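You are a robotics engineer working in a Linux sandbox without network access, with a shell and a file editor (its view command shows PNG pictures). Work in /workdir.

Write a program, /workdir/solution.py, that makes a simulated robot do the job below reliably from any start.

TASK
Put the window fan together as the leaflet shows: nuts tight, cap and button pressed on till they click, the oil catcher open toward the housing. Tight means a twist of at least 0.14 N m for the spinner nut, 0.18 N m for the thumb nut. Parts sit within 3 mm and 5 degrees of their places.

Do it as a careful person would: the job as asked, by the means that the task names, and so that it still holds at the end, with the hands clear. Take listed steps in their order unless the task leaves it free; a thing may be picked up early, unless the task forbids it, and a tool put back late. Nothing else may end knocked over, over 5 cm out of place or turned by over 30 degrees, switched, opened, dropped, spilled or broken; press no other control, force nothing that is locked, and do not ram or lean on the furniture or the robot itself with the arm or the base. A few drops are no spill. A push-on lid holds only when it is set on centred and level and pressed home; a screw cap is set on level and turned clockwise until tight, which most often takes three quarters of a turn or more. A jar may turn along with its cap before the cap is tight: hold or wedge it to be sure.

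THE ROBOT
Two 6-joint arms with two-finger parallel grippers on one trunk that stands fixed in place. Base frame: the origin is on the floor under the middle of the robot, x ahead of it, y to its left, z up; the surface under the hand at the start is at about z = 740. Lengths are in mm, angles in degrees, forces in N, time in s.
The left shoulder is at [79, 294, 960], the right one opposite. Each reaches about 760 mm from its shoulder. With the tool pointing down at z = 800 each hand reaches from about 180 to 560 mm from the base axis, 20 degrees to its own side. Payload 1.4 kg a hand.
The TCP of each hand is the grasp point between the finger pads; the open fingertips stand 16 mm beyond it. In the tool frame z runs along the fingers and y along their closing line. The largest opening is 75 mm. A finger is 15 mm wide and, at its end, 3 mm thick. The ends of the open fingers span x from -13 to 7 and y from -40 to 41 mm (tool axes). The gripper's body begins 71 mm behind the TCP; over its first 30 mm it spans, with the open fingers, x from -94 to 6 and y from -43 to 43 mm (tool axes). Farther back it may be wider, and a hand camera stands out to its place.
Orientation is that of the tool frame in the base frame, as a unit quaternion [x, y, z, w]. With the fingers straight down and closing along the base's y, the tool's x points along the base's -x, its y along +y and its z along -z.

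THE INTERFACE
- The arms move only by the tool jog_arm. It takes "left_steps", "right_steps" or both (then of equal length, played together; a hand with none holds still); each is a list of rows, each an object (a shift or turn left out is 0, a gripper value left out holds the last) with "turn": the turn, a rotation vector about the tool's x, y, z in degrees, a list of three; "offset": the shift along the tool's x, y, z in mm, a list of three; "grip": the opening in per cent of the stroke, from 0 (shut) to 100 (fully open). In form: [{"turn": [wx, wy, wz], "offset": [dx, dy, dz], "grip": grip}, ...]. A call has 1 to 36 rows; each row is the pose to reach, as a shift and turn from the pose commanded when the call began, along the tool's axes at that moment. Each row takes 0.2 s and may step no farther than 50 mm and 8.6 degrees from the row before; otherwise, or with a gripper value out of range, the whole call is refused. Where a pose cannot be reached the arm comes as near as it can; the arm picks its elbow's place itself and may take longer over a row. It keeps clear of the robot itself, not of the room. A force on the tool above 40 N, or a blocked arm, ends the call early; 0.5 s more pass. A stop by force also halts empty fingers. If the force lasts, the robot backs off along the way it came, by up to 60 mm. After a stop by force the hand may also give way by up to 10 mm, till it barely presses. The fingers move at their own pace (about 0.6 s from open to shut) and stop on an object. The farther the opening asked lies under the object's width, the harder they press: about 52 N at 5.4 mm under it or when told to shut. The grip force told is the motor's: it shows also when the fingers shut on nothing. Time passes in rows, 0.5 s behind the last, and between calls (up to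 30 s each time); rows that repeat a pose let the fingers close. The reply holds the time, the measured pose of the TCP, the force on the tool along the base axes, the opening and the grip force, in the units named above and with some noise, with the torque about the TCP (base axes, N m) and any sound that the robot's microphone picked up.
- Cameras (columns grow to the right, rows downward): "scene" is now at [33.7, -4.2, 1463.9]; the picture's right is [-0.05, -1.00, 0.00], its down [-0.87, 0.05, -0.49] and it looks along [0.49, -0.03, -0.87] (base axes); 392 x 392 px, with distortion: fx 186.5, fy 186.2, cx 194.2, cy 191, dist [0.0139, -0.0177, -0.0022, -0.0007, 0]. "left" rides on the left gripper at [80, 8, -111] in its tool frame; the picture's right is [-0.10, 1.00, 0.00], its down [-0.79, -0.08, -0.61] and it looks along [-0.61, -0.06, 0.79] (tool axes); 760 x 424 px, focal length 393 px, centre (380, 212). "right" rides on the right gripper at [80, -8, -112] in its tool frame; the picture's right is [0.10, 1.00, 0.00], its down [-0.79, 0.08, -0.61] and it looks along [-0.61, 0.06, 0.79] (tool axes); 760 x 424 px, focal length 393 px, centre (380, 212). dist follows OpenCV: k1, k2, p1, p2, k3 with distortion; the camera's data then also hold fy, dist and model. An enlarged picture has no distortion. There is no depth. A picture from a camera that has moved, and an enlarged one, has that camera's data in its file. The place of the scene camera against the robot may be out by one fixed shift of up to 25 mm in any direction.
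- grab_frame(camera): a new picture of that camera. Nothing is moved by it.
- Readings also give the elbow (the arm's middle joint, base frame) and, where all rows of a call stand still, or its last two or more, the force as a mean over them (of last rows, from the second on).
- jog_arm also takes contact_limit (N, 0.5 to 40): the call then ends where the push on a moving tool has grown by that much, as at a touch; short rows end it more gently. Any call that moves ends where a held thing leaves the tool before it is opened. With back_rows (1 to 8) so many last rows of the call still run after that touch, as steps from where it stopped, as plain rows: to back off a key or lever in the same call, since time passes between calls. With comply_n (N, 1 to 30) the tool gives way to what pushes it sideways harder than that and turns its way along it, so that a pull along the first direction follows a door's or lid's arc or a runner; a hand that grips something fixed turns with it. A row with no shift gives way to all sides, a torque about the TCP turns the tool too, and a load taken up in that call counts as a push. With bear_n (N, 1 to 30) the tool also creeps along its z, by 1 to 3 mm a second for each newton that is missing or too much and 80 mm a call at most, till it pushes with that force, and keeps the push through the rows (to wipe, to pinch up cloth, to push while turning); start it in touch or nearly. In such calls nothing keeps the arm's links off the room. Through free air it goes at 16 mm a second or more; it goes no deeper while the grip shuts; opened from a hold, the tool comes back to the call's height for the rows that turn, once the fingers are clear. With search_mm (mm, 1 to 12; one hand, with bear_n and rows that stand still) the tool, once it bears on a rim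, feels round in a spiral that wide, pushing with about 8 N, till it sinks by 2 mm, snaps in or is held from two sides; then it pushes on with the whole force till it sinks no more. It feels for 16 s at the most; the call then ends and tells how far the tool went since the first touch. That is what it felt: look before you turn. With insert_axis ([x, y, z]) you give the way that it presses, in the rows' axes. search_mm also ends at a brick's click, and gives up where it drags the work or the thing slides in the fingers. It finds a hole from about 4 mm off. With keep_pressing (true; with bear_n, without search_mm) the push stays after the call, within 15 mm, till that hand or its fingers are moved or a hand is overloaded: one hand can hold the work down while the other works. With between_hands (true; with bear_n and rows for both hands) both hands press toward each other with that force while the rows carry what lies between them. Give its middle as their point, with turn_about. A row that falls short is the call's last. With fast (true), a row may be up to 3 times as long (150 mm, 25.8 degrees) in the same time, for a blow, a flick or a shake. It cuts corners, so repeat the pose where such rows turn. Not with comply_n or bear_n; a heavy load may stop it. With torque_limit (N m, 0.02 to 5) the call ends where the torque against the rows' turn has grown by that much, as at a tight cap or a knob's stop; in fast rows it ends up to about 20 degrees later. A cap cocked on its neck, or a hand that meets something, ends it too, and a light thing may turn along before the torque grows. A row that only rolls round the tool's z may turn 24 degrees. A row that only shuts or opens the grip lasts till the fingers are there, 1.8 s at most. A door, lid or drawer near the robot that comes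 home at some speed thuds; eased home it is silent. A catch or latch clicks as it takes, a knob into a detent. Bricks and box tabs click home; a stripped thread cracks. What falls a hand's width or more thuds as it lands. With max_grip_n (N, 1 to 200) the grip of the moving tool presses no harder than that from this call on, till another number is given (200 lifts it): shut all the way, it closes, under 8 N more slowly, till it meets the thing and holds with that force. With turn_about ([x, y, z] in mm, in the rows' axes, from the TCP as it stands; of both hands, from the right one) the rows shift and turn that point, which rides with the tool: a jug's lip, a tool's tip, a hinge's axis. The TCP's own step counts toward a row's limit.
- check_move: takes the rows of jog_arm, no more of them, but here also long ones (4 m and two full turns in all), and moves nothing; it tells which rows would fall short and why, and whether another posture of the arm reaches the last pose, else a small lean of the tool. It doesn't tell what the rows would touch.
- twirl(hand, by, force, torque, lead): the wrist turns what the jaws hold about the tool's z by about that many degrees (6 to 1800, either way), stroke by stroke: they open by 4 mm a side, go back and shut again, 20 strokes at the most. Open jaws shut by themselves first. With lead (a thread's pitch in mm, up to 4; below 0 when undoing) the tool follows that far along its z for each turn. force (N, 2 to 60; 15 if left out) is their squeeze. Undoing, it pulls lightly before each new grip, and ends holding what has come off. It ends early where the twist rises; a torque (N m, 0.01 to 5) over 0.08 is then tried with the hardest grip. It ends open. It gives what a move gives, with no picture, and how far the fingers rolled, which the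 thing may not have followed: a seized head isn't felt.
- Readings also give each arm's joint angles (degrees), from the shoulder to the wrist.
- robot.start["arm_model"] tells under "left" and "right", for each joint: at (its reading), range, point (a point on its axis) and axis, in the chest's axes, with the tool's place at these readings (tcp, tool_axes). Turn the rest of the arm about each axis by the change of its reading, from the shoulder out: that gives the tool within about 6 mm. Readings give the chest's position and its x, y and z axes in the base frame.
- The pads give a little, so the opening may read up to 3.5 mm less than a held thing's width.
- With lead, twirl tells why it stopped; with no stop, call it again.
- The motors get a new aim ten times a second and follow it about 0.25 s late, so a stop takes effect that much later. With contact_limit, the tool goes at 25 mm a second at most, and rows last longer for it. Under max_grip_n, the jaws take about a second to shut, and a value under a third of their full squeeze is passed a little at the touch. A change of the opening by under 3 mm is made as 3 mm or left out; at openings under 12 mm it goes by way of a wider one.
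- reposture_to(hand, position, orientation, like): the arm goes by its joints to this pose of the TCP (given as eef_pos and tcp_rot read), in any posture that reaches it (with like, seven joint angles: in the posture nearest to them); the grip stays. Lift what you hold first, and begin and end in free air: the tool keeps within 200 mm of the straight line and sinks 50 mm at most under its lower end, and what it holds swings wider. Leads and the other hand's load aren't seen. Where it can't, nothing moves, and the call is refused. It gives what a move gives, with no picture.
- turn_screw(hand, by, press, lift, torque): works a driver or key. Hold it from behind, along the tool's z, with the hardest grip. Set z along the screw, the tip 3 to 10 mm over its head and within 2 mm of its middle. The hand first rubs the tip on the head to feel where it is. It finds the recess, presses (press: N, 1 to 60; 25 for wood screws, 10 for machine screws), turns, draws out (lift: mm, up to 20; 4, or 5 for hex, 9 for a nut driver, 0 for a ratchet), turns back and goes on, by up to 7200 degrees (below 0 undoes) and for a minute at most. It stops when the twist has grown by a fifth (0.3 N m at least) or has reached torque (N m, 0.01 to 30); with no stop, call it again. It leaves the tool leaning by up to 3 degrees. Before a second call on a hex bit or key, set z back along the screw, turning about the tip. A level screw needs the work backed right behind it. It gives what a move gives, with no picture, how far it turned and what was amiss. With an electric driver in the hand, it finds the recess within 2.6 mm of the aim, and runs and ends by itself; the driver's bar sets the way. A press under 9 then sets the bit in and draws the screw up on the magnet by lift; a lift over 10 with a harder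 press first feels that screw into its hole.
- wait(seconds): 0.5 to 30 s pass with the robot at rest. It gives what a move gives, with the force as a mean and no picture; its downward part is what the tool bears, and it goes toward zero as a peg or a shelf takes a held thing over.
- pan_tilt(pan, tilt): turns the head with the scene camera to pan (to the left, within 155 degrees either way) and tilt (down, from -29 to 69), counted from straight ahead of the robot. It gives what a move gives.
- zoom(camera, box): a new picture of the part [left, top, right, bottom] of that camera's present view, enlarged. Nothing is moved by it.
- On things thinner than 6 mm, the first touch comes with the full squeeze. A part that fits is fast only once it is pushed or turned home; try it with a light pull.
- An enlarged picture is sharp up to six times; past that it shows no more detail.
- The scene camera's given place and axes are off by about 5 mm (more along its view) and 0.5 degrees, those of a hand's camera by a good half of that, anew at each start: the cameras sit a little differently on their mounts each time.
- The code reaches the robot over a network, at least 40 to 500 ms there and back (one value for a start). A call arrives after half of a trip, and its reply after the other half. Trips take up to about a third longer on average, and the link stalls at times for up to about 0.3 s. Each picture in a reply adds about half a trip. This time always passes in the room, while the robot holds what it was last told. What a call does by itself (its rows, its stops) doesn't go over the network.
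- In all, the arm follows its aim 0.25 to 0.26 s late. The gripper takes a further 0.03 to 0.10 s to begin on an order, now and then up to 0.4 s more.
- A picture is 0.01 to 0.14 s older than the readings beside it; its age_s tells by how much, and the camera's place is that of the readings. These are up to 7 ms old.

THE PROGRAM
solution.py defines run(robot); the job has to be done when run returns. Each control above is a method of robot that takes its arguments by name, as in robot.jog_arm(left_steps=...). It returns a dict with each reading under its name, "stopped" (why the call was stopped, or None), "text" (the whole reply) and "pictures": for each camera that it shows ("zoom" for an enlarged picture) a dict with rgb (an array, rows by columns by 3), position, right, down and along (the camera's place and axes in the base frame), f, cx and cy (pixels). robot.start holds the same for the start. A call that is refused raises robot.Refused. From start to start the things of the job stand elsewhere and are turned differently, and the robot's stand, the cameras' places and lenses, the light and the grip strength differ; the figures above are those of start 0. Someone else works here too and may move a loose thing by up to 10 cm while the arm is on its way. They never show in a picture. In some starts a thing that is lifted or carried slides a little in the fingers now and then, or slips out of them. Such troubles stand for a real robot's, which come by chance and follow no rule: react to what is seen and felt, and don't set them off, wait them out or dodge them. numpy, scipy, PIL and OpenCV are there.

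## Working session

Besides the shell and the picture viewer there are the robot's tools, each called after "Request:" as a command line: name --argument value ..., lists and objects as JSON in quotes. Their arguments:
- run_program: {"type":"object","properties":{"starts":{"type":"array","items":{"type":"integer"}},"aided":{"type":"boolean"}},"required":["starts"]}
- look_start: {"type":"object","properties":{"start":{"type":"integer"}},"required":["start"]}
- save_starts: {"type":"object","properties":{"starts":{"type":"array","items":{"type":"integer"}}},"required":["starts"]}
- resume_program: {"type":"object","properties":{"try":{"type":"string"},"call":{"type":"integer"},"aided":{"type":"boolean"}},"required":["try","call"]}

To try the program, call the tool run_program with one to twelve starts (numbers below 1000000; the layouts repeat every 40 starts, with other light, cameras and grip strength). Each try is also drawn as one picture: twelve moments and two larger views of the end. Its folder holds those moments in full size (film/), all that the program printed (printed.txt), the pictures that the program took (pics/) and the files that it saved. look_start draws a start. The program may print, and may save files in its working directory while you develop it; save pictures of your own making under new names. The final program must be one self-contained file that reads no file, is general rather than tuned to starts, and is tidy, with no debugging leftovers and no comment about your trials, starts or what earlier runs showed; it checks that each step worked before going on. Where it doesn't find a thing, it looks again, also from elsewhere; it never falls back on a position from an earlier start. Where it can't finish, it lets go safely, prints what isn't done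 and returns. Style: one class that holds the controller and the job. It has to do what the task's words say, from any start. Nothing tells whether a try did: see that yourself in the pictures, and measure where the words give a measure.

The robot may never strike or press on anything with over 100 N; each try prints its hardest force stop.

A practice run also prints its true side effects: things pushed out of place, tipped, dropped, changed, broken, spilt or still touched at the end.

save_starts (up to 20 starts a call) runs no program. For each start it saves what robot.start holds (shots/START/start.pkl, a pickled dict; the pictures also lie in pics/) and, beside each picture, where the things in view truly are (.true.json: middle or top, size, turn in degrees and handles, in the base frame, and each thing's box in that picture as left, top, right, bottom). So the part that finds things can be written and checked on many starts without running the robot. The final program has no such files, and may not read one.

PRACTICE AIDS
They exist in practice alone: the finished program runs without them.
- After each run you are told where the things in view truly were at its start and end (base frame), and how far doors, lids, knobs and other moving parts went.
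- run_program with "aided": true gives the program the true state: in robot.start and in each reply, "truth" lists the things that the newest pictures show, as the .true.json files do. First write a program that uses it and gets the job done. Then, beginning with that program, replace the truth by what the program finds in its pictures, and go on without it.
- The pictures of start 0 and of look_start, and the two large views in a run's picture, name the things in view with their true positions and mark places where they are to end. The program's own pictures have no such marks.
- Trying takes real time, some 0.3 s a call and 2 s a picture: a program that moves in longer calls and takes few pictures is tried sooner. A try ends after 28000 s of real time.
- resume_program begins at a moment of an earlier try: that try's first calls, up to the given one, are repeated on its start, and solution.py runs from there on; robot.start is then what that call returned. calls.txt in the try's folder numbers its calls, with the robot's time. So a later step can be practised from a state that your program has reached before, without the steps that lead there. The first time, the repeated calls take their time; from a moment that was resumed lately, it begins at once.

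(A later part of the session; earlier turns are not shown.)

```bash
cd /workdir && ls && wc -l src/* dev/* tools/*
```

```text
__pycache__
dev
old
pics
runs
shots
solution.py
src
start0
tmp
tools
   181 src/a_geo.py
   156 src/b_shape.py
   170 src/c_things.py
   224 src/d_vision.py
   146 src/e_arm.py
   256 src/f_look.py
    78 src/g_plan.py
   164 src/h_work.py
    30 dev/base0.py
    19 dev/base1.py
    55 dev/dbg.py
    39 dev/e1.py
    24 dev/e2.py
    37 dev/e3.py
    28 dev/e4.py
    19 dev/e5.py
    15 dev/e6.py
    11 dev/lib.py
    39 dev/t1.py
    38 dev/t2.py
    92 dev/vis0.py
     5 tools/build.sh
    22 tools/c1.py
    21 tools/dry.py
     7 tools/f0.py
    27 tools/f1.py
    23 tools/f2.py
    22 tools/h1.py
    15 tools/h2.py
    11 tools/h3.py
    18 tools/k1.py
    24 tools/k2.py
    25 tools/k3.py
    21 tools/k4.py
    25 tools/k5.py
     9 tools/k6.py
    11 tools/lay.py
    11 tools/mont.py
    10 tools/o1.py
    46 tools/p1.py
    23 tools/q1.py
    28 tools/replay.py
     8 tools/s1.py
    13 tools/s2.py
  2246 total
```

```bash
cd /workdir && cat src/a_geo.py src/c_things.py
```

```text
"""Puts the window fan together as its leaflet shows."""
import functools
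import itertools
from types import SimpleNamespace as Record

import cv2
import numpy as np
from scipy.optimize import least_squares
from scipy.spatial import ConvexHull
from scipy.spatial.transform import Rotation

# ---------------------------------------------------------------- poses (4 x 4, mm and degrees)

UP = np.array([0.0, 0.0, 1.0])


def unit(v):
    v = np.asarray(v, float)
    return v / np.maximum(np.linalg.norm(v, axis=-1, keepdims=True), 1e-9)


def pose(position=(0, 0, 0), axes=None):
    T = np.eye(4)
    T[:3, 3] = position
    if axes is not None:
        T[:3, :3] = axes
    return T


def shift(x=0.0, y=0.0, z=0.0):
    return pose((x, y, z))


def turn(x=0.0, y=0.0, z=0.0):
    return pose(axes=cv2.Rodrigues(np.radians(np.array([x, y, z], float)))[0])


def inverse(T):
    return pose(-T[:3, :3].T @ T[:3, 3], T[:3, :3].T)


def carry(T, points):
    return np.asarray(points, float) @ T[:3, :3].T + T[:3, 3]


def from_six(v):
    """The pose of a shift and a rotation vector."""
    return pose(v[:3], turn(*v[3:])[:3, :3])


def to_six(T):
    return np.r_[T[:3, 3], Rotation.from_matrix(T[:3, :3]).as_rotvec(degrees=True)]


def heading(v):
    return np.degrees(np.arctan2(v[1], v[0]))


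def angle(a, b):
    return np.degrees(np.arccos(np.clip(unit(a) @ unit(b), -1, 1)))


def wrap(a, period=360.0):
    return (a + period / 2) % period - period / 2


def swing(a, b):
    """The shortest turn that takes direction a to direction b."""
    axis = np.cross(a, b)
    if np.linalg.norm(axis) < 1e-9:
        axis = np.cross(a, (0.6, 0.8, 0.01))
    return turn(*unit(axis) * angle(a, b))


def about(point, T):
    """The turn T, made about a point."""
    return pose(point) @ T @ pose(-np.asarray(point, float))


def between(A, B, part):
    return A @ from_six(to_six(inverse(A) @ B) * part)


def tool_down(yaw=0.0, tilt=0.0):
    """The tool pointing down, the backs of its fingers toward `yaw`, their tips swung that way by `tilt`."""
    return turn(z=yaw) @ turn(y=180 - tilt)


def grid(*axes):
    return np.array(list(itertools.product(*axes)), float)


def shifts(offsets):
    T = np.tile(np.eye(4), (len(offsets), 1, 1))
    T[:, :3, 3] = offsets
    return T


# ---------------------------------------------------------------- the arms' geometry

SIDE = {"left": 1.0, "right": -1.0}
JOINT_LOW = np.array([-140.0, -88.0, 14.0, -88.0, -88.0, -118.0])
JOINT_HIGH = np.array([140.0, 118.0, 175.0, 88.0, 88.0, 118.0])
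UPPER_ARM, FOREARM, FOREARM_CRANK, WRIST_LINK = 264.0, 245.0, 60.0, 73.9
TCP_FROM_WRIST = np.array([44.0, 0.0, 166.3])
JOINT_AXES = (2, 1, 1, 1, 0, 2)
LINKS = ((20.0, 0, 0), (0, 0, UPPER_ARM), (-FOREARM_CRANK, 0, FOREARM), (0, 0, WRIST_LINK), (0, 0, 0), TCP_FROM_WRIST)
LINK_WEIGHTS = ((1, 12.2, (0, 0, 130)), (2, 8.3, (-54, 0, 120)), (3, 4.5, (0, 0, 55)), (4, 3.4, (0, 0, 10)),
                (5, 5.9, (0, 0, 75)))
JOINT_GIVE = np.array([0.05, 0.05, 0.04, 0.33, 0.3, 0.3])  # degrees per N m, not seen by the readings
SERVO_GIVE = np.degrees(1 / np.array([80.0, 80.0, 80.0, 10.0, 10.0, 10.0]))  # degrees per N m, reading against command
FRICTION_LAG = np.array([0.2, 0.6, 0.4, 0.45, 0.3, 0.3])
BACKLASH = np.array([0.18, 0.04, 0.0, 0.0, 0.08, 0.06])
CAMERA_MOUNT = {"left": (80.043, 7.837, -111.769, -28.408, -31.356, 91.723),
                "right": (79.978, -7.769, -111.949, -30.552, -27.691, 81.102)}
# An arm's errors: the zero of each joint, the pose of its base, the pose of its camera.
ERROR_SPREAD = np.array([0.5, 0.6, 0.6, 3.0, 1.5, 3.0, 15, 15, 15, 0.5, 0.5, 0.1, 2.5, 2.5, 2.5, 0.3, 0.3, 0.3])
USUAL_ERRORS = np.r_[np.zeros(10), -1.0, np.zeros(7)]


def arm_base(hand):
    return np.array([60.0, 300.0 * SIDE[hand], 960.0])


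def arm_frames(hand, joints):
    """The frames of the six joints and, last, of the tool."""
    T, frames = pose(arm_base(hand)), []
    for value, axis, link in zip(joints, JOINT_AXES, LINKS):
        T = T @ turn(*np.eye(3)[axis] * value)
        frames.append(T)
        T = T @ pose(link)
    return frames + [T]


def arm_joints(hand, T):
    """The joint angles for tool poses (... x 4 x 4), and the degrees left to the nearest limit."""
    R = T[..., :3, :3]
    wrist = T[..., :3, 3] - R @ TCP_FROM_WRIST - arm_base(hand)
    pan = np.arctan2(wrist[..., 1], wrist[..., 0])
    out = np.cos(pan)[..., None] * R[..., 0, :] + np.sin(pan)[..., None] * R[..., 1, :]
    across = np.cos(pan)[..., None] * R[..., 1, :] - np.sin(pan)[..., None] * R[..., 0, :]
    pitch = np.arctan2(out[..., 2], R[..., 2, 2]) % (2 * np.pi)
    yaw = -np.arcsin(np.clip(across[..., 2], -1, 1))
    roll = np.arctan2(across[..., 0], across[..., 1])
    reach = np.hypot(wrist[..., 0], wrist[..., 1]) - LINKS[0][0] - WRIST_LINK * np.sin(pitch)
    rise = wrist[..., 2] - WRIST_LINK * np.cos(pitch)
    fore = np.hypot(FOREARM, FOREARM_CRANK)
    cosine = (reach ** 2 + rise ** 2 - UPPER_ARM ** 2 - fore ** 2) / (2 * UPPER_ARM * fore)
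    bend = np.arccos(np.clip(cosine, -1, 1))
    shoulder = np.arctan2(reach, rise) - np.arctan2(fore * np.sin(bend), UPPER_ARM + fore * np.cos(bend))
    elbow = bend + np.arctan2(FOREARM_CRANK, FOREARM)
    joints = np.degrees(np.stack([pan, shoulder, elbow, pitch - shoulder - elbow, yaw, roll], -1))
    spare = np.minimum(joints - JOINT_LOW, JOINT_HIGH - joints).min(-1)
    return joints, spare - 100 * np.maximum(cosine - 1, 0)


def jacobian(frames, point):
    """Turns a force (N) at a point and a torque (N m) into the joints' torques."""
    axes = np.array([T[:3, axis] for T, axis in zip(frames, JOINT_AXES)])
    return np.c_[np.cross(axes, point - np.array(frames[:6])[:, :3, 3]) / 1000, axes]


def sag(hand, joints):
    """How far the arm's weight bends its joints beyond their readings."""
    frames = arm_frames(hand, joints)
    return JOINT_GIVE * sum(-weight * jacobian(frames, carry(frames[link], middle))[:, 2] * (np.arange(6) <= link)
                            for link, weight, middle in LINK_WEIGHTS)


def base_error(hand, errors):
    return about(arm_base(hand), from_six(errors[6:12]))


def true_tool(hand, bent_joints, errors):
    return base_error(hand, errors) @ arm_frames(hand, bent_joints + errors[:6])[-1]


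def true_mount(hand, errors):
    return from_six(CAMERA_MOUNT[hand]) @ from_six(errors[12:18])


# ---------------------------------------------------------------- the gripper and the fan

TABLE, BOARD_TOP = 740.0, 750.0
BOARD_HALF = np.array([165.0, 140.0])
STUDS = ((-83.0, 83.0), (83.0, -83.0))
BUTTON_PIN = (35.0, -129.0)
BORE, HOUSING_TOP, FEET = 80.8, 60.0, 5.0
BLUE = (-0.17, -0.48, -0.53, 0.35, 0.15, 0.15)
STROKE = 75.0
PAD_POINT = np.array([0.5, 0.0, 10.0])
# A finger's edge as its camera sees it; y counts from the face of the pad.
FINGER_EDGE = np.array([(7, 21, -45), (7, 7.2, -12.1), (6.3, 2.8, 15.7), (6.3, 0, 15.7), (-4.1, 0, 15.7), (-9.8, -0.4, 8),
                        (-21.3, 0.2, -3), (-33, 0.9, -17), (-45, 1.6, -31)])


@functools.cache
def gripper_shape(opening, solid=True):
    shape, seen_from = new_shape(2.0), unit((0.6, 0, -0.8))
    for side in (1, -1):
        edge, root, back = ((np.array(p) + (0, opening / 2, 0)) * (1, side, 1) for p in (
            FINGER_EDGE, [(7, 0, -63), (7, 27, -63), (-75, 0, -63)], [(-4.1, 2.8, 15.7), (7, 0, -12.1), (-33, 7.2, -17)]))
        for a, b in zip(edge, edge[1:]):
            add_line(shape, a, b, seen_from, seen_from, weight=3.0 if a[2] == b[2] else 1.0)
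        add_solid(shape, np.r_[edge[1:8], back], shrink=-0.8)
        add_solid(shape, np.r_[edge[[0, 1, 7, 8]], back[1:], root], shrink=-0.8)
    add_solid(shape, corners((-94, -62, -240), (8, 62, -60)), shrink=-1.0)
    shape.solids = shape.solids if solid else []
    return shape


def gripper_balls(opening):
    """Balls that fill the fingers, the gripper's body, its camera and the wrist."""
    tip, heel = (5.2, 1.4, 14.5, 1.4), (-3.5, 1.4, 14.5, 1.4)
    rods = [(tip, tip), (heel, heel), (tip, heel), (tip, (3.6, 3.6, -12, 3.6)), ((3.6, 3.6, -12, 3.6), (-4, 13, -56, 12)),
            (heel, (-26, 3.6, -13, 3.6)), ((-26, 3.6, -13, 3.6), (-66, 10, -62, 10)), ((0, 1.6, 12, 1.6), (-35, 11, -58, 11))]
    finger = np.concatenate([samples(a, b, 0.8 * (a[3] + b[3])) for a, b in rods]) + (0, opening / 2, 0, 0)
    camera = carry(shift(80, 0, -112) @ turn(y=-37.7), grid((-11, 11), (-21, -7, 7, 21), (-12, 12)))
    return np.r_[finger, finger * (1, -1, 1, 1), grid((-80, -55, -30, -5), (-33, -11, 11, 33), (-72,), (14,)),
                 grid((-91,), range(-40, 41, 10), (-58,), (5,)), grid((-44,), (0,), (-115, -160, -200, -240), (45,)),
                 grid((20, 45), (0,), (-108,), (15,)), grid((80,), (-8, 8), (-112,), (14,)), np.c_[camera, np.full(len(camera), 3)]]


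def housing_shape():
    shape = add_box(new_shape(4.0), (-105, -105, 0), (105, 105, HOUSING_TOP), 1.0, foot=0.3)
    shape.solids[0].hollow = hull(np.r_[circle(BORE + 0.5, 6.3, 48), circle(BORE + 0.5, 200, 48)], 0.5)
    add_lathe(shape, [(100, HOUSING_TOP), (BORE, HOUSING_TOP, 1.0), (BORE, 6.3, 0, 0.2), (0, 6.3)], solid=False)
    add_lathe(shape, [(29.7, 5), (29.7, 19, 2.0), (0, 19)])
    add_box(shape, (13, -146.7, 0), (56.8, -100, 30), 2.0, foot=0.3)
    add_box(shape, (-70.2, -137.1, 0), (-9.7, -100, 26.8), 0.5, ((-66.9, -133.8, 3), (-13, -90, 60)), foot=0.3)
    for side in (-1, 1):
        for y, half in ((26.1, 70.4), (52.2, 48.3)):
            for end in (-half, half):
                add_line(shape, (end, side * y - 9, 6), (end, side * y + 9, 6), weight=0.3)
    add_solid(shape, corners((-90, -90, -FEET), (90, 90, 0)))
    shape.spacing = 1.5
    add_lathe(shape, [(3.9, 19), (3.9, 81.3, 1.0), (0, 81.3)])
    add_lathe(shape, [(3, 30), (3, 40.6, 0.7), (0, 40.6)], BUTTON_PIN)
    for at in STUDS:
        add_lathe(shape, [(8, HOUSING_TOP), (8, 97, 0.5), (0, 97)], at)
        add_lathe(shape, [(2.8, 97), (2.8, 115, 0.7), (0, 115)], at)
    return shape


def guard_shape():
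    shape = add_lathe(new_shape(4.0), [(0, 0), (94, 0, 0, 0.5), (89.8, 40), (86.5, 40, 0, 0.3), (86.5, 37)])
    for a, side in itertools.product(range(0, 360, 45), (-2, 2)):
        add_line(shape, *carry(turn(z=a), [(30, side, 40), (86, side, 40)]), weight=0.3)
    shape.spacing = 1.5
    add_lathe(shape, [(20, 40), (20, 52), (18, 54, 0, 0.3), (0, 54)])
    add_lathe(shape, [(3, 54), (3, 60, 0.7), (0, 60)])
    for at in STUDS:
        add_lathe(shape, [(0, 37), (12.8, 37), (12.8, 40), (3.8, 40, 0, 0.3), (3.8, 37)], at, bore=3.8)
        out = unit(np.r_[at, 0])
        for side in (np.cross(UP, out), np.cross(out, UP)):
            for z, face in ((37, -UP), (40, UP)):
                add_line(shape, 93 * out + 8 * side + z * UP, 106 * out + 8 * side + z * UP, face, side)
    return shape


def round_shape(spacing, *profiles, bore=None):
    shape = new_shape(spacing)
    for profile in profiles:
        add_lathe(shape, profile, bore=bore)
    return shape


def bush(radius, height):
    return [(4.5, 2), (4.5, 1, 0, 0.3), (5.5, 0), (radius, 0), (radius, height), (5.5, height, 0, 0.5), (4.5, height - 1, 0, 0.5), (4.5, 2)]


def wheel_shape():
    shape = round_shape(1.5, bush(19.8, 30), bore=5.5)
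    return add_solid(shape, np.r_[circle(70, 2), circle(70, 17)], np.r_[circle(20, -9), circle(20, 40)])


def kind(name, shape, colour, seat, width, grips, turns=36, fastening=None, engage=0.0, band=None):
    """A part of the fan.

    colour: brightness and two hues against the table's, then their spreads. seat: its pose on the housing.
    width, grips: what the fingers close on, and where. turns: in how many ways it looks the same about its axis.
    engage: how far over its seat it first meets the housing. band: of a large part, the radii by which it is known.
    """
    body = np.concatenate([solid.points for solid in shape.solids])
    radius = np.hypot(*shape.solids[0 if turns == 2 else -1].points[:, :2].T).max()
    face = np.concatenate([circle(r, 0) for r in (np.linspace(*band, 4) * 0.95 if band else np.linspace(0.4, 0.7, 4) * radius)])
    return Record(name=name, shape=shape, colour=np.reshape(colour, (2, 3)), seat=seat, width=width, grips=np.array(grips, float),
                  turns=turns, fastening=fastening, engage=engage, band=band, body=body, pose=None, placed=False,
                  middle=UP * body[:, 2].max() / 2, radius=radius, face=face)


def on_axis(*heights):
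    return grid((0,), (0,), heights)


def fan_housing():
    housing = kind("housing", housing_shape(), (0.38, 0.02, 0.07, 0.1, 0.05, 0.05), np.eye(4), 0, (), turns=1, band=(83, 110))
    housing.radius = 105.0
    return housing


def fan_parts():
    """The parts in the leaflet's order."""
    ring = round_shape(3.0, [(76.4, 30), (76.4, 0), (78, 0), (80, 36)], [(79.8, 40), (79.8, 52), (76.4, 52), (76.4, 40)],
                       [(80, 36), (89, 36), (89, 38), (80, 41)], bore=76.4)
    spinner = round_shape(1.2, [(4, 5), (4, 0), (15.6, 0), (15.6, 18), (12, 26, 0, 0.7), (0, 26)])
    thumb_nut = round_shape(1.0, [(3.2, 2), (3.6, 0), (8, 0), (8, 4)],
                            [(8, 4), (13.1, 4), (13.1, 16), (4.2, 16, 0, 0.5), (3.2, 15), (3.2, 5)], bore=4.2)
    cap = round_shape(1.2, [(3.5, 5), (3.5, 0), (17, 0), (17, 11, 0.5), (8, 12.6, 0, 0), (0, 13)])
    button = round_shape(1.0, [(3.5, 5), (3.5, 0), (12.2, 0), (12.2, 17.9), (10.06, 20), (0, 20)])
    catcher = add_box(new_shape(2.0), (-25, -25, 0), (25, 25, 26), 2.8, ((-22, -22, 3), (22, 22, 40)))
    return [
        kind("brass spacer", round_shape(1.0, bush(11, 12), bore=5.5), (-0.35, 0.24, 1.0, 0.3, 0.08, 0.22), shift(z=19), 22,
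             on_axis(8, 10, 12), engage=62),
        kind("grease ring", ring, (-0.35, -0.01, -0.02, 0.17, 0.05, 0.05), shift(z=24), 3.5,
             grid((0,), (-78.1, 78.1), (48, 51)), engage=36, band=(78, 94)),
        kind("fan wheel", wheel_shape(), BLUE, shift(z=31), 40, on_axis(24, 27), engage=50, band=(8, 68)),
        kind("red washer", round_shape(1.0, bush(13, 5), bore=5.5), (-0.42, 0.86, 0.6, 0.3, 0.2, 0.2), shift(z=61), 26,
             on_axis(3, 5, 7, 9), engage=20),
        kind("spinner nut", spinner, (0.38, 0, -0.01, 0.14, 0.07, 0.08), shift(z=66), 31, on_axis(10, 13), fastening=0.14, engage=15),
        kind("fan guard", guard_shape(), (0.28, 0.02, 0.07, 0.14, 0.05, 0.06), shift(z=HOUSING_TOP), 40, on_axis(48, 51), turns=2,
             engage=18, band=(25, 95)),
        *(kind("thumb nut", thumb_nut, (-1.05, 0, -0.03, 0.3, 0.08, 0.1), shift(*at, 100), 26, on_axis(9, 11, 13), fastening=0.18,
               engage=15) for at in STUDS),
        kind("guard cap", cap, BLUE, shift(z=114), 34, on_axis(8, 10), fastening="click", engage=6),
        kind("oil catcher", catcher, (-0.2, 0.33, 1.03, 0.4, 0.1, 0.24), shift(-40, -132.4, 28) @ turn(x=-90), 50,
             grid((-11, 0, 11), (0,), (13,)), turns=4, engage=24),
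        kind("speed button", button, (-0.3, -0.02, -0.04, 0.18, 0.04, 0.05), shift(*BUTTON_PIN, 30), 24.5, on_axis(9, 11, 13),
             fastening="click", engage=10),
    ]


def like(part, T, model):
    """Of the poses in which a part looks as in T, the one that is turned most like `model`."""
    twist = heading(T[:3, :3].T @ swing(model[:3, 2], T[:3, 2])[:3, :3] @ model[:3, 0])
    return T @ turn(z=twist if part.turns > 4 else twist - wrap(twist, 360 / part.turns))


def grasps_of(part):
    """Tool poses in a part's frame, by grip point, tilt, turn under which the part looks the same, and other turn."""
    yaws = np.array([turn(z=a) for a in range(0, 360, 90 if part.turns == 4 else 10)]).reshape(part.turns, -1, 4, 4)
    tilts = np.array([tool_down(0, tilt) @ pose(-PAD_POINT) for tilt in range(-180, 180, 5)])
    return yaws @ (shifts(part.grips)[:, None] @ tilts)[:, :, None, None]


def way_off(tools):
    """The upward direction in which open fingers leave what lies between them."""
    closing = tools[..., :3, 1]
    return unit(UP - closing * closing[..., 2:])
```

```bash
cd /workdir && cat src/b_shape.py src/d_vision.py
```

```text
# ---------------------------------------------------------------- shapes


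def hull(points, grow=0.0):
    """The half-spaces of the convex hull of some points."""
    planes = np.unique(ConvexHull(np.asarray(points, float)).equations.round(4), axis=0)
    planes[:, 3] -= grow
    return planes


def circle(radius, z, count=24):
    a = np.arange(count) * 2 * np.pi / count
    return np.c_[radius * np.cos(a), radius * np.sin(a), np.full(count, float(z))]


def corners(low, high):
    return grid(*zip(low, high))


def samples(a, b, spacing):
    count = max(1, int(np.linalg.norm(np.subtract(b, a)) / spacing + 0.37))
    return np.add(a, np.outer((np.arange(count) + 0.5) / count, np.subtract(b, a)))


def new_shape(spacing=4.0):
    """A rigid thing: samples of its edges, and the convex solids that it is made of.

    A row of `edges` holds a point, its tangent, the normals of its two faces, its rounding and its weight.
    A row of `limbs` holds a point on an axis along z, and the radius and the normal's slope there.
    """
    return Record(spacing=spacing, edges=np.zeros((0, 14)), limbs=np.zeros((0, 5)), solids=[])


def add_solid(shape, points, hollow=None, shrink=0.4):
    """A convex body, perhaps with a convex hollow. It is kept a little small, not to hide its own edges."""
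    points = np.asarray(points, float)
    middle = (points.min(0) + points.max(0)) / 2
    shape.solids.append(Record(points=points, planes=hull(points, -shrink), middle=middle,
                               hollow=None if hollow is None else hull(hollow, shrink),
                               radius=np.linalg.norm(points - middle, axis=1).max()))
    return shape


def add_edge(shape, points, tangent, one, other, rounding, weight):
    tangent, one, other = (np.broadcast_to(v, points.shape) for v in (tangent, one, other))
    core = points - rounding * (one + other) / (1 + (one * other).sum(1, keepdims=True))
    shape.edges = np.r_[shape.edges, np.c_[core, tangent, one, other, np.tile((rounding, weight), (len(points), 1))]]


def add_line(shape, a, b, one=UP, other=UP, rounding=0.0, weight=1.0):
    add_edge(shape, samples(a, b, shape.spacing), unit(np.subtract(b, a)), one, other, rounding, weight)


def add_box(shape, low, high, rounding=0.0, recess=None, foot=1.0):
    """A box; `recess` is the low and high corner of a hollow in its top, `foot` the weight of its lowest edges."""
    bounds, axes = np.array([low, high], float), np.eye(3)
    for along, i, j in itertools.product(range(3), (0, 1), (0, 1)):
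        u, v = (along + 1) % 3, (along + 2) % 3
        ends = bounds + np.outer((rounding, -rounding), axes[along])
        ends[:, u], ends[:, v] = bounds[i, u], bounds[j, v]
        add_line(shape, *ends, axes[u] * (2 * i - 1), axes[v] * (2 * j - 1), rounding, foot if ends[1, 2] == low[2] else 1.0)
    for along, i in itertools.product((0, 1), (0, 1)) if recess else ():
        ends = np.array(recess, float)
        ends[:, 1 - along], ends[:, 2] = ends[i, 1 - along], high[2]
        add_line(shape, *ends, UP, axes[1 - along] * (1 - 2 * i))
    return add_solid(shape, corners(low, high), recess and corners(*recess), 0.3 + 0.3 * rounding)


def add_lathe(shape, profile, at=(0.0, 0.0), bore=None, solid=True):
    """A round body. The profile runs from its foot outward, up and inward: (radius, z[, rounding[, weight]])."""
    at = np.r_[at, 0.0]
    rows = np.array([tuple(p) + (0.0, 1.0)[len(p) - 2:] for p in profile])
    runs = unit(np.diff(rows[:, :2], axis=0))
    normals = np.c_[runs[:, 1], -runs[:, 0]]
    for (radius, z, rounding, weight), one, other in zip(rows[1:-1], normals, normals[1:]):
        out = circle(1.0, 0.0, max(12, int(2 * np.pi * radius / shape.spacing)))
        add_edge(shape, at + radius * out + z * UP, np.cross(UP, out), one[0] * out + one[1] * UP,
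                 other[0] * out + other[1] * UP, rounding, weight)
    for a, b, run, normal in zip(rows, rows[1:], runs, normals):
        if normal[0] > 0.5:
            for radius, z in samples(a[:2] + a[2] * run, b[:2] - b[2] * run, shape.spacing):
                shape.limbs = np.r_[shape.limbs, [[at[0], at[1], z, radius, normal[1] / normal[0]]]]
    if solid:
        body = np.concatenate([at + circle(r - 0.3 * k, z, 32) for r, z, k, _ in rows])
        hollow = bore and at + np.r_[circle(bore * 1.005, -50, 32), circle(bore * 1.005, 200, 32)]
        add_solid(shape, body, hollow, 0.3 + 0.2 * rows[:, 2].max())
    return shape


def ray_span(planes, eye, rays):
    """From where to where, in parts of their length, rays run inside some half-spaces."""
    slope = rays @ planes[:, :3].T
    t = -(planes[:, :3] @ eye + planes[:, 3]) / np.where(np.abs(slope) < 1e-9, 1e-9, slope)
    return np.where(slope <= -1e-9, t, 0).max(1).clip(0, 1), np.where(slope > -1e-9, t, 1).min(1).clip(0, 1)


def hidden(shape, eye, points):
    """Which points the shape hides from the eye."""
    rays = points - eye
    ways, found = unit(rays), np.zeros(len(points), bool)
    for solid in shape.solids:
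        sight = solid.middle - eye
        near = ~found & (sight @ sight - (ways @ sight) ** 2 < solid.radius ** 2)
        if near.any():
            first, last = ray_span(solid.planes, eye, rays[near])
            hit = first < last
            if solid.hollow is not None:
                a, b = ray_span(solid.hollow, eye, rays[near])
                hit &= (a > first) | (b < last)
            found[near] = hit
    return found


def outline(shape, eye):
    """What shows from the eye: points, their tangents and their weights."""
    core, tangent, one, other = (shape.edges[:, k:k + 3] for k in (0, 3, 6, 9))
    rounding, weight = shape.edges[:, 12], shape.edges[:, 13]
    middle, sight = unit(one + other), eye - core
    facing = ((sight * one).sum(1) > rounding).astype(int) + ((sight * other).sum(1) > rounding)
    out = unit(np.cross(tangent, sight))
    out *= np.sign((out * middle).sum(1, keepdims=True))
    found = [(core + rounding[:, None] * np.where((facing == 1)[:, None], out, middle), tangent,
              weight * (facing > 0) / np.where(facing == 1, 1.0, 1.0 + 2 * rounding ** 2))]
    axis, radius, slope = shape.limbs[:, :3], shape.limbs[:, 3], shape.limbs[:, 4]
    sight = eye - axis
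    cosine = (radius - slope * sight[:, 2]) / np.maximum(np.hypot(sight[:, 0], sight[:, 1]), 1e-6)
    for side in (-1, 1):
        a = np.arctan2(sight[:, 1], sight[:, 0]) + side * np.arccos(cosine.clip(-1, 1))
        out = np.c_[np.cos(a), np.sin(a), np.zeros(len(a))]
        found.append((axis + radius[:, None] * out, unit(UP - slope[:, None] * out), np.abs(cosine) < 1))
    points, tangent, weight = (np.concatenate(column) for column in zip(*found))
    weight = weight * np.sqrt(1.0001 - (tangent * unit(points - eye)).sum(1) ** 2)
    keep = weight > 0.02
    keep[keep] = ~hidden(shape, eye, points[keep])
    return points[keep], tangent[keep], weight[keep]


def clearance(poses, balls, things, enough=15.0):
    """For each pose, about how far some balls (x, y, z, radius) that ride on it keep from the table and the things."""
    points = np.einsum("nij,bj->nbi", poses[:, :3, :3], balls[:, :3]) + poses[:, None, :3, 3]
    gaps = np.minimum(points[..., 2] - TABLE, enough + balls[:, 3])
    span = (np.linalg.norm(balls[:, :3], axis=1) + balls[:, 3]).max() + enough
    for thing in things:
        local = None
        for solid in thing.shape.solids:
            if np.linalg.norm(poses[:, :3, 3] - carry(thing.pose, solid.middle), axis=1).min(initial=1e9) > span + solid.radius:
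                continue
            local = carry(inverse(thing.pose), points) if local is None else local
            near = (np.abs(local - solid.middle) - (solid.points.max(0) - solid.middle)).max(-1) < gaps
            gap = (local[near] @ solid.planes[:, :3].T + solid.planes[:, 3]).max(-1)
            if solid.hollow is not None:
                gap = np.maximum(gap, -(local[near] @ solid.hollow[:, :3].T + solid.hollow[:, 3]).max(-1))
            gaps[near] = np.minimum(gaps[near], gap - 0.4)
    return (gaps - balls[:, 3]).min(1)


# ---------------------------------------------------------------- pictures

OPPONENT = np.array([[0.33, 0.34, 0.33], [0.6, -0.6, 0], [0.3, 0.3, -0.6]], np.float32)


def given_pose(picture):
    u, _, v = np.linalg.svd(np.array([picture["right"], picture["down"], picture["along"]]).T)
    return pose(picture["position"], u @ v)


def new_view(picture, camera):
    """A picture, and the record that holds its camera's true pose."""
    rgb = np.asarray(picture["rgb"], np.float32)
    return Record(rgb=rgb, image=cv2.GaussianBlur(rgb, (0, 0), 0.9) @ OPPONENT.T, camera=camera, f=picture["f"],
                  centre=np.array([picture["cx"], picture["cy"]]) - 0.5, size=np.array(rgb.shape[1::-1]), fields={})


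def project(view, points):
    local = carry(inverse(view.camera.pose), points)
    return local[..., :2] / np.maximum(local[..., 2:], 1) * view.f + view.centre


def margin(view, pixels):
    return np.minimum(pixels, view.size - 1 - pixels).min(-1)


def pixels_per_mm(view, point):
    return view.f / max(carry(inverse(view.camera.pose), point)[2], 50)


def sample(image, pixels):
    return cv2.remap(image, pixels.astype(np.float32), None, cv2.INTER_LINEAR, borderMode=cv2.BORDER_REPLICATE)


def guess(shape, T, spread, frame=None):
    """A pose to be fitted: it may shift and turn by about `spread` along and about the axes of `frame`."""
    return Record(shape=shape, pose=T, spread=np.array(spread, float), frame=pose(T[:3, 3]) if frame is None else frame,
                  first=T, step=np.zeros(6), match=0.0, support=0.0, seen=0.0)


def traced(view, thing, screens=()):
    """The outline of a thing in a view, as far as the screens leave it free: points, pixels, directions, weights."""
    eye = view.camera.pose[:3, 3]
    points, tangent, weight = outline(thing.shape, carry(inverse(thing.pose), eye))
    points, tangent = carry(thing.pose, points), tangent @ thing.pose[:3, :3].T
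    pixels = project(view, points)
    keep = margin(view, pixels) > 3
    for screen in screens:
        local = inverse(screen.pose)
        keep[keep] = ~hidden(screen.shape, carry(local, eye), carry(local, points[keep]))
    return points[keep], pixels[keep], unit(project(view, points + 0.1 * tangent) - pixels)[keep], weight[keep]


def edge_field(image, blur):
    """The strength and doubled direction of the edges at each pixel, spread by `blur`."""
    gx, gy = (cv2.Sobel(image, cv2.CV_32F, *order, scale=1 / 8) for order in ((1, 0), (0, 1)))
    xx, yy, xy = (gx * gx).sum(2), (gy * gy).sum(2), (gx * gy).sum(2)
    strength = np.sqrt(xx + yy) + 1e-6
    return cv2.GaussianBlur(np.dstack([xx - yy, 2 * xy]) / (strength * (strength + 5))[..., None], (0, 0), blur)


def best_move(view, thing, moves, slack, screens=()):
    """Which of some small moves lays a thing's outline best on the edges, give or take `slack` mm; and how well."""
    points, _, along, weight = (column[::1 + len(column) // 250] for column in traced(view, thing, screens))
    if len(points) < 10:
        return np.eye(4), 0.0
    blur = max(1, round(slack * pixels_per_mm(view, points.mean(0))))
    if blur not in view.fields:
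        view.fields[blur] = edge_field(view.image, blur)
    pixels = project(view, points @ moves[:, :3, :3].transpose(0, 2, 1) + moves[:, None, :3, 3])
    wanted = np.c_[along[:, 1] ** 2 - along[:, 0] ** 2, -2 * along[:, 0] * along[:, 1]] * weight[:, None]
    score = ((sample(view.fields[blur], pixels) * wanted).sum(2) * (margin(view, pixels) > 0)).sum(1) / weight.sum()
    return moves[score.argmax()], score.max()


def flat_moves(reach, step):
    steps = np.arange(-reach, reach + 1e-6, step)
    return shifts(grid(steps, steps, (0,)))


def edges_near(view, thing, screens, reach):
    """Across each sample of a thing's outline, the strongest edges within `reach` mm."""
    points, pixels, along, weight = traced(view, thing, screens)
    if len(points) < 8:
        return None
    scale = pixels_per_mm(view, points.mean(0))
    across = np.c_[-along[:, 1], along[:, 0]]
    local = carry(inverse(view.camera.pose), points)
    slope = np.c_[across, -(across * local[:, :2]).sum(1) / local[:, 2]] * (view.f / local[:, 2:]) @ view.camera.pose[:3, :3].T
    reach = int(np.clip(reach * scale, 3, 60))
    steps = np.arange(-reach - 2, reach + 3)
    line = pixels[:, None] + steps[:, None] * across[:, None]
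    profile = sum(sample(view.image, line + side * along[:, None]) for side in (-1.5, 0, 1.5)) / 3
    change = np.linalg.norm(profile[:, 2:] - profile[:, :-2], axis=2) / 2
    a, b, c = change[:, :-2], change[:, 1:-1], change[:, 2:]
    peaks = np.where((b >= a) & (b > c) & (b > 1.0), b, 0)
    offsets = steps[2:-2] + 0.5 * (a - c) / np.minimum(a - 2 * b + c, -1e-6)
    best = np.argsort(-peaks, 1)[:, :4]
    peaks = np.take_along_axis(peaks, best, 1)
    return Record(view=view, thing=thing, points=points, slope=slope, weight=weight, reach=reach, scale=scale,
                  offsets=np.where(peaks > 0, np.take_along_axis(offsets, best, 1), 0), strengths=peaks / (peaks + 4))


def fit(views, things, reaches, screens=(), cameras=()):
    """Moves the guesses of things and cameras till the outlines lie on the edges, seeking them ever nearer.

    Each thing is left with `match` (the share of its outline on an edge), `support` (a score to compare guesses by)
    and `seen` (how much of it shows); each guess with `information`, the inverse of its covariance.
    """
    unknowns = [*things, *cameras]
    columns = {id(u): slice(6 * k, 6 * k + 6) for k, u in enumerate(unknowns)}
    prior = np.diag(np.concatenate([u.spread for u in unknowns]) ** -2)
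    x = np.concatenate([u.step for u in unknowns])
    for reach in reaches:
        terms = [edges_near(view, thing, [*screens, *(t for t in things if t is not thing)], reach)
                 for view in views for thing in things]
        terms, start = [term for term in terms if term], x
        for term in terms:
            term.J = np.zeros((len(term.points), len(x)))
            for u, sign in ((term.thing, 1), (term.view.camera, -1)):
                if id(u) in columns:
                    lever = np.radians(np.cross(term.points - carry(u.frame, u.step[:3]), term.slope))
                    term.J[:, columns[id(u)]] = sign * np.c_[term.slope @ u.frame[:3, :3], lever @ u.frame[:3, :3]]
        for narrowing in (2.0, 2.6, 3.3, 4.0):
            H, pull = prior.copy(), -prior @ start
            for term in terms:
                sigma = max(term.reach / narrowing, 0.9)
                misses = term.offsets - (term.J @ (x - start))[:, None]
                scores = term.strengths * np.exp(-0.5 * (misses / sigma) ** 2)
                term.scores = scores.max(1)
                weight = term.scores * term.weight * min(1.0, 80 / term.weight.sum()) / sigma ** 2
                H += term.J.T * weight @ term.J
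                pull += term.J.T @ (weight * term.offsets[np.arange(len(weight)), scores.argmax(1)])
            x = start + np.linalg.solve(H, pull)
        for u in unknowns:
            u.step, u.information = x[columns[id(u)]], H[columns[id(u)], columns[id(u)]]
            u.pose = u.frame @ from_six(u.step) @ inverse(u.frame) @ u.first
    for thing in things:
        own = [term for term in terms if term.thing is thing]
        thing.seen = sum(term.weight.sum() for term in own)
        thing.match = sum(term.weight @ (term.scores > 0.2) for term in own) / max(thing.seen, 10)
        thing.support = sum(term.weight @ (term.scores - 0.2) for term in own)


def hues(view, pixels):
    """Brightness, redness and yellowness at some pixels, against those of the table."""
    rgb = sample(view.rgb, pixels) + 4
    r, g, b = np.moveaxis(np.log(rgb / (view.table + 4)), -1, 0)
    return np.stack([np.log(rgb.mean(-1) / (view.table.mean() + 4)), r - g, (r + g) / 2 - b], -1)


def likeness(seen, colour):
    return np.exp(-0.5 * (((seen - colour[0]) / colour[1]) ** 2).sum(-1)).astype(np.float32)


def at_height(eye, points, z):
    return eye + (points - eye) * (z - eye[2]) / (points[..., 2:] - eye[2])


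# ---------------------------------------------------------------- the table seen from above

CHART_STEP, CHART_CORNER, CHART_SIZE = 1.5, np.array([155.0, -740.0, 755.0]), (520, 960)
TILES = ((330, -440), (330, -150), (330, 150), (330, 440), (660, -420), (660, 0), (660, 420))
TABLE_COLOUR = np.array([(0, 0, 0), (0.2, 0.05, 0.05)])
BOARD_COLOUR = np.array([(-0.05, 0.2, 0.45), (0.25, 0.08, 0.15)])


def table_chart(tiles):
    """Joins views of the scene camera to a map of hues and edges."""
    points = CHART_CORNER + CHART_STEP * np.dstack([*np.indices(CHART_SIZE), np.zeros(CHART_SIZE)])
    chart = Record(points=points, hues=np.full(points.shape, 9.0), edges=np.zeros(CHART_SIZE + (2,), np.float32),
                   eye=tiles[0].camera.pose[:3, 3])
    best = np.full(CHART_SIZE, 2.0)
    for tile in tiles:
        pixels = project(tile, points)
        own = margin(tile, pixels) > best
        best[own] = margin(tile, pixels[own])
        chart.hues[own] = hues(tile, pixels)[own]
        chart.edges[own] = edge_field(sample(tile.image, pixels), 0.5)[own]
    return chart


def chart_cells(chart, points):
    return np.rint((at_height(chart.eye, points, CHART_CORNER[2]) - CHART_CORNER)[..., :2] / CHART_STEP).astype(np.int32)


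def covered(chart, things):
    mask = np.zeros(CHART_SIZE, np.uint8)
    for thing in things:
        for solid in thing.shape.solids:
            cv2.fillConvexPoly(mask, cv2.convexHull(chart_cells(chart, carry(thing.pose, solid.points))[:, ::-1].copy()), 1)
    return cv2.dilate(mask, np.ones((3, 3))) > 0


def likely_spots(chart, part, taken, count):
    """Where the chart shows something round of a part's colour and size, the likeliest first."""
    size = int(1.5 * part.radius / CHART_STEP)
    rows, columns = np.mgrid[-size:size + 1, -size:size + 1] * CHART_STEP
    radius, bearing = np.hypot(rows, columns), 2 * np.arctan2(rows, columns)
    face, rim = (np.float32((radius >= low) & (radius <= high)) for low, high in (
        part.band or (0, part.radius), part.band or (0.7 * part.radius, 1.4 * part.radius)))
    colour = cv2.filter2D(likeness(chart.hues, part.colour) * np.float32(1 - 0.8 * taken), -1, face / face.sum())
    roundness = sum(cv2.filter2D(chart.edges[..., k], -1, rim * wave(bearing) / rim.sum()) for k, wave in enumerate((np.cos, np.sin)))
    score = colour * (1.0 if part.name == "fan wheel" else roundness.clip(0))
    top = score.max()
    for _ in range(count):
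        spot = chart.points[np.unravel_index(score.argmax(), CHART_SIZE)]
        if score.max() > 0.15 * top:
            yield spot
        score[np.linalg.norm(chart.points - spot, axis=2) < 1.6 * part.radius] = 0


def rest_turns(part):
    """The ways in which a part may lie, each with the degrees by which it may lean off that."""
    about_axis = {1: range(0, 360, 6), 2: range(0, 180, 4), 4: range(0, 90, 15)}.get(part.turns, (0,))
    ways = [(turn(z=a), 0.01 if part.turns == 1 else 4.0 if part.band else 0.7) for a in about_axis]
    if part.band:
        return ways + [(turn(z=a) @ turn(y=7) @ turn(z=-a), 3.0) for a in range(0, 360, 60) if part.turns > 4]
    ways += [(turn(z=a) @ turn(y=180), 0.7) for a in about_axis]
    if part.turns == 4:
        return ways + [(turn(z=a) @ turn(y=90), 5.0) for a in range(0, 360, 15)]
    return ways + [(turn(z=a) @ turn(y=lean), 10.0) for a in range(0, 360, 30) for lean in (25, 45, 90)]
```

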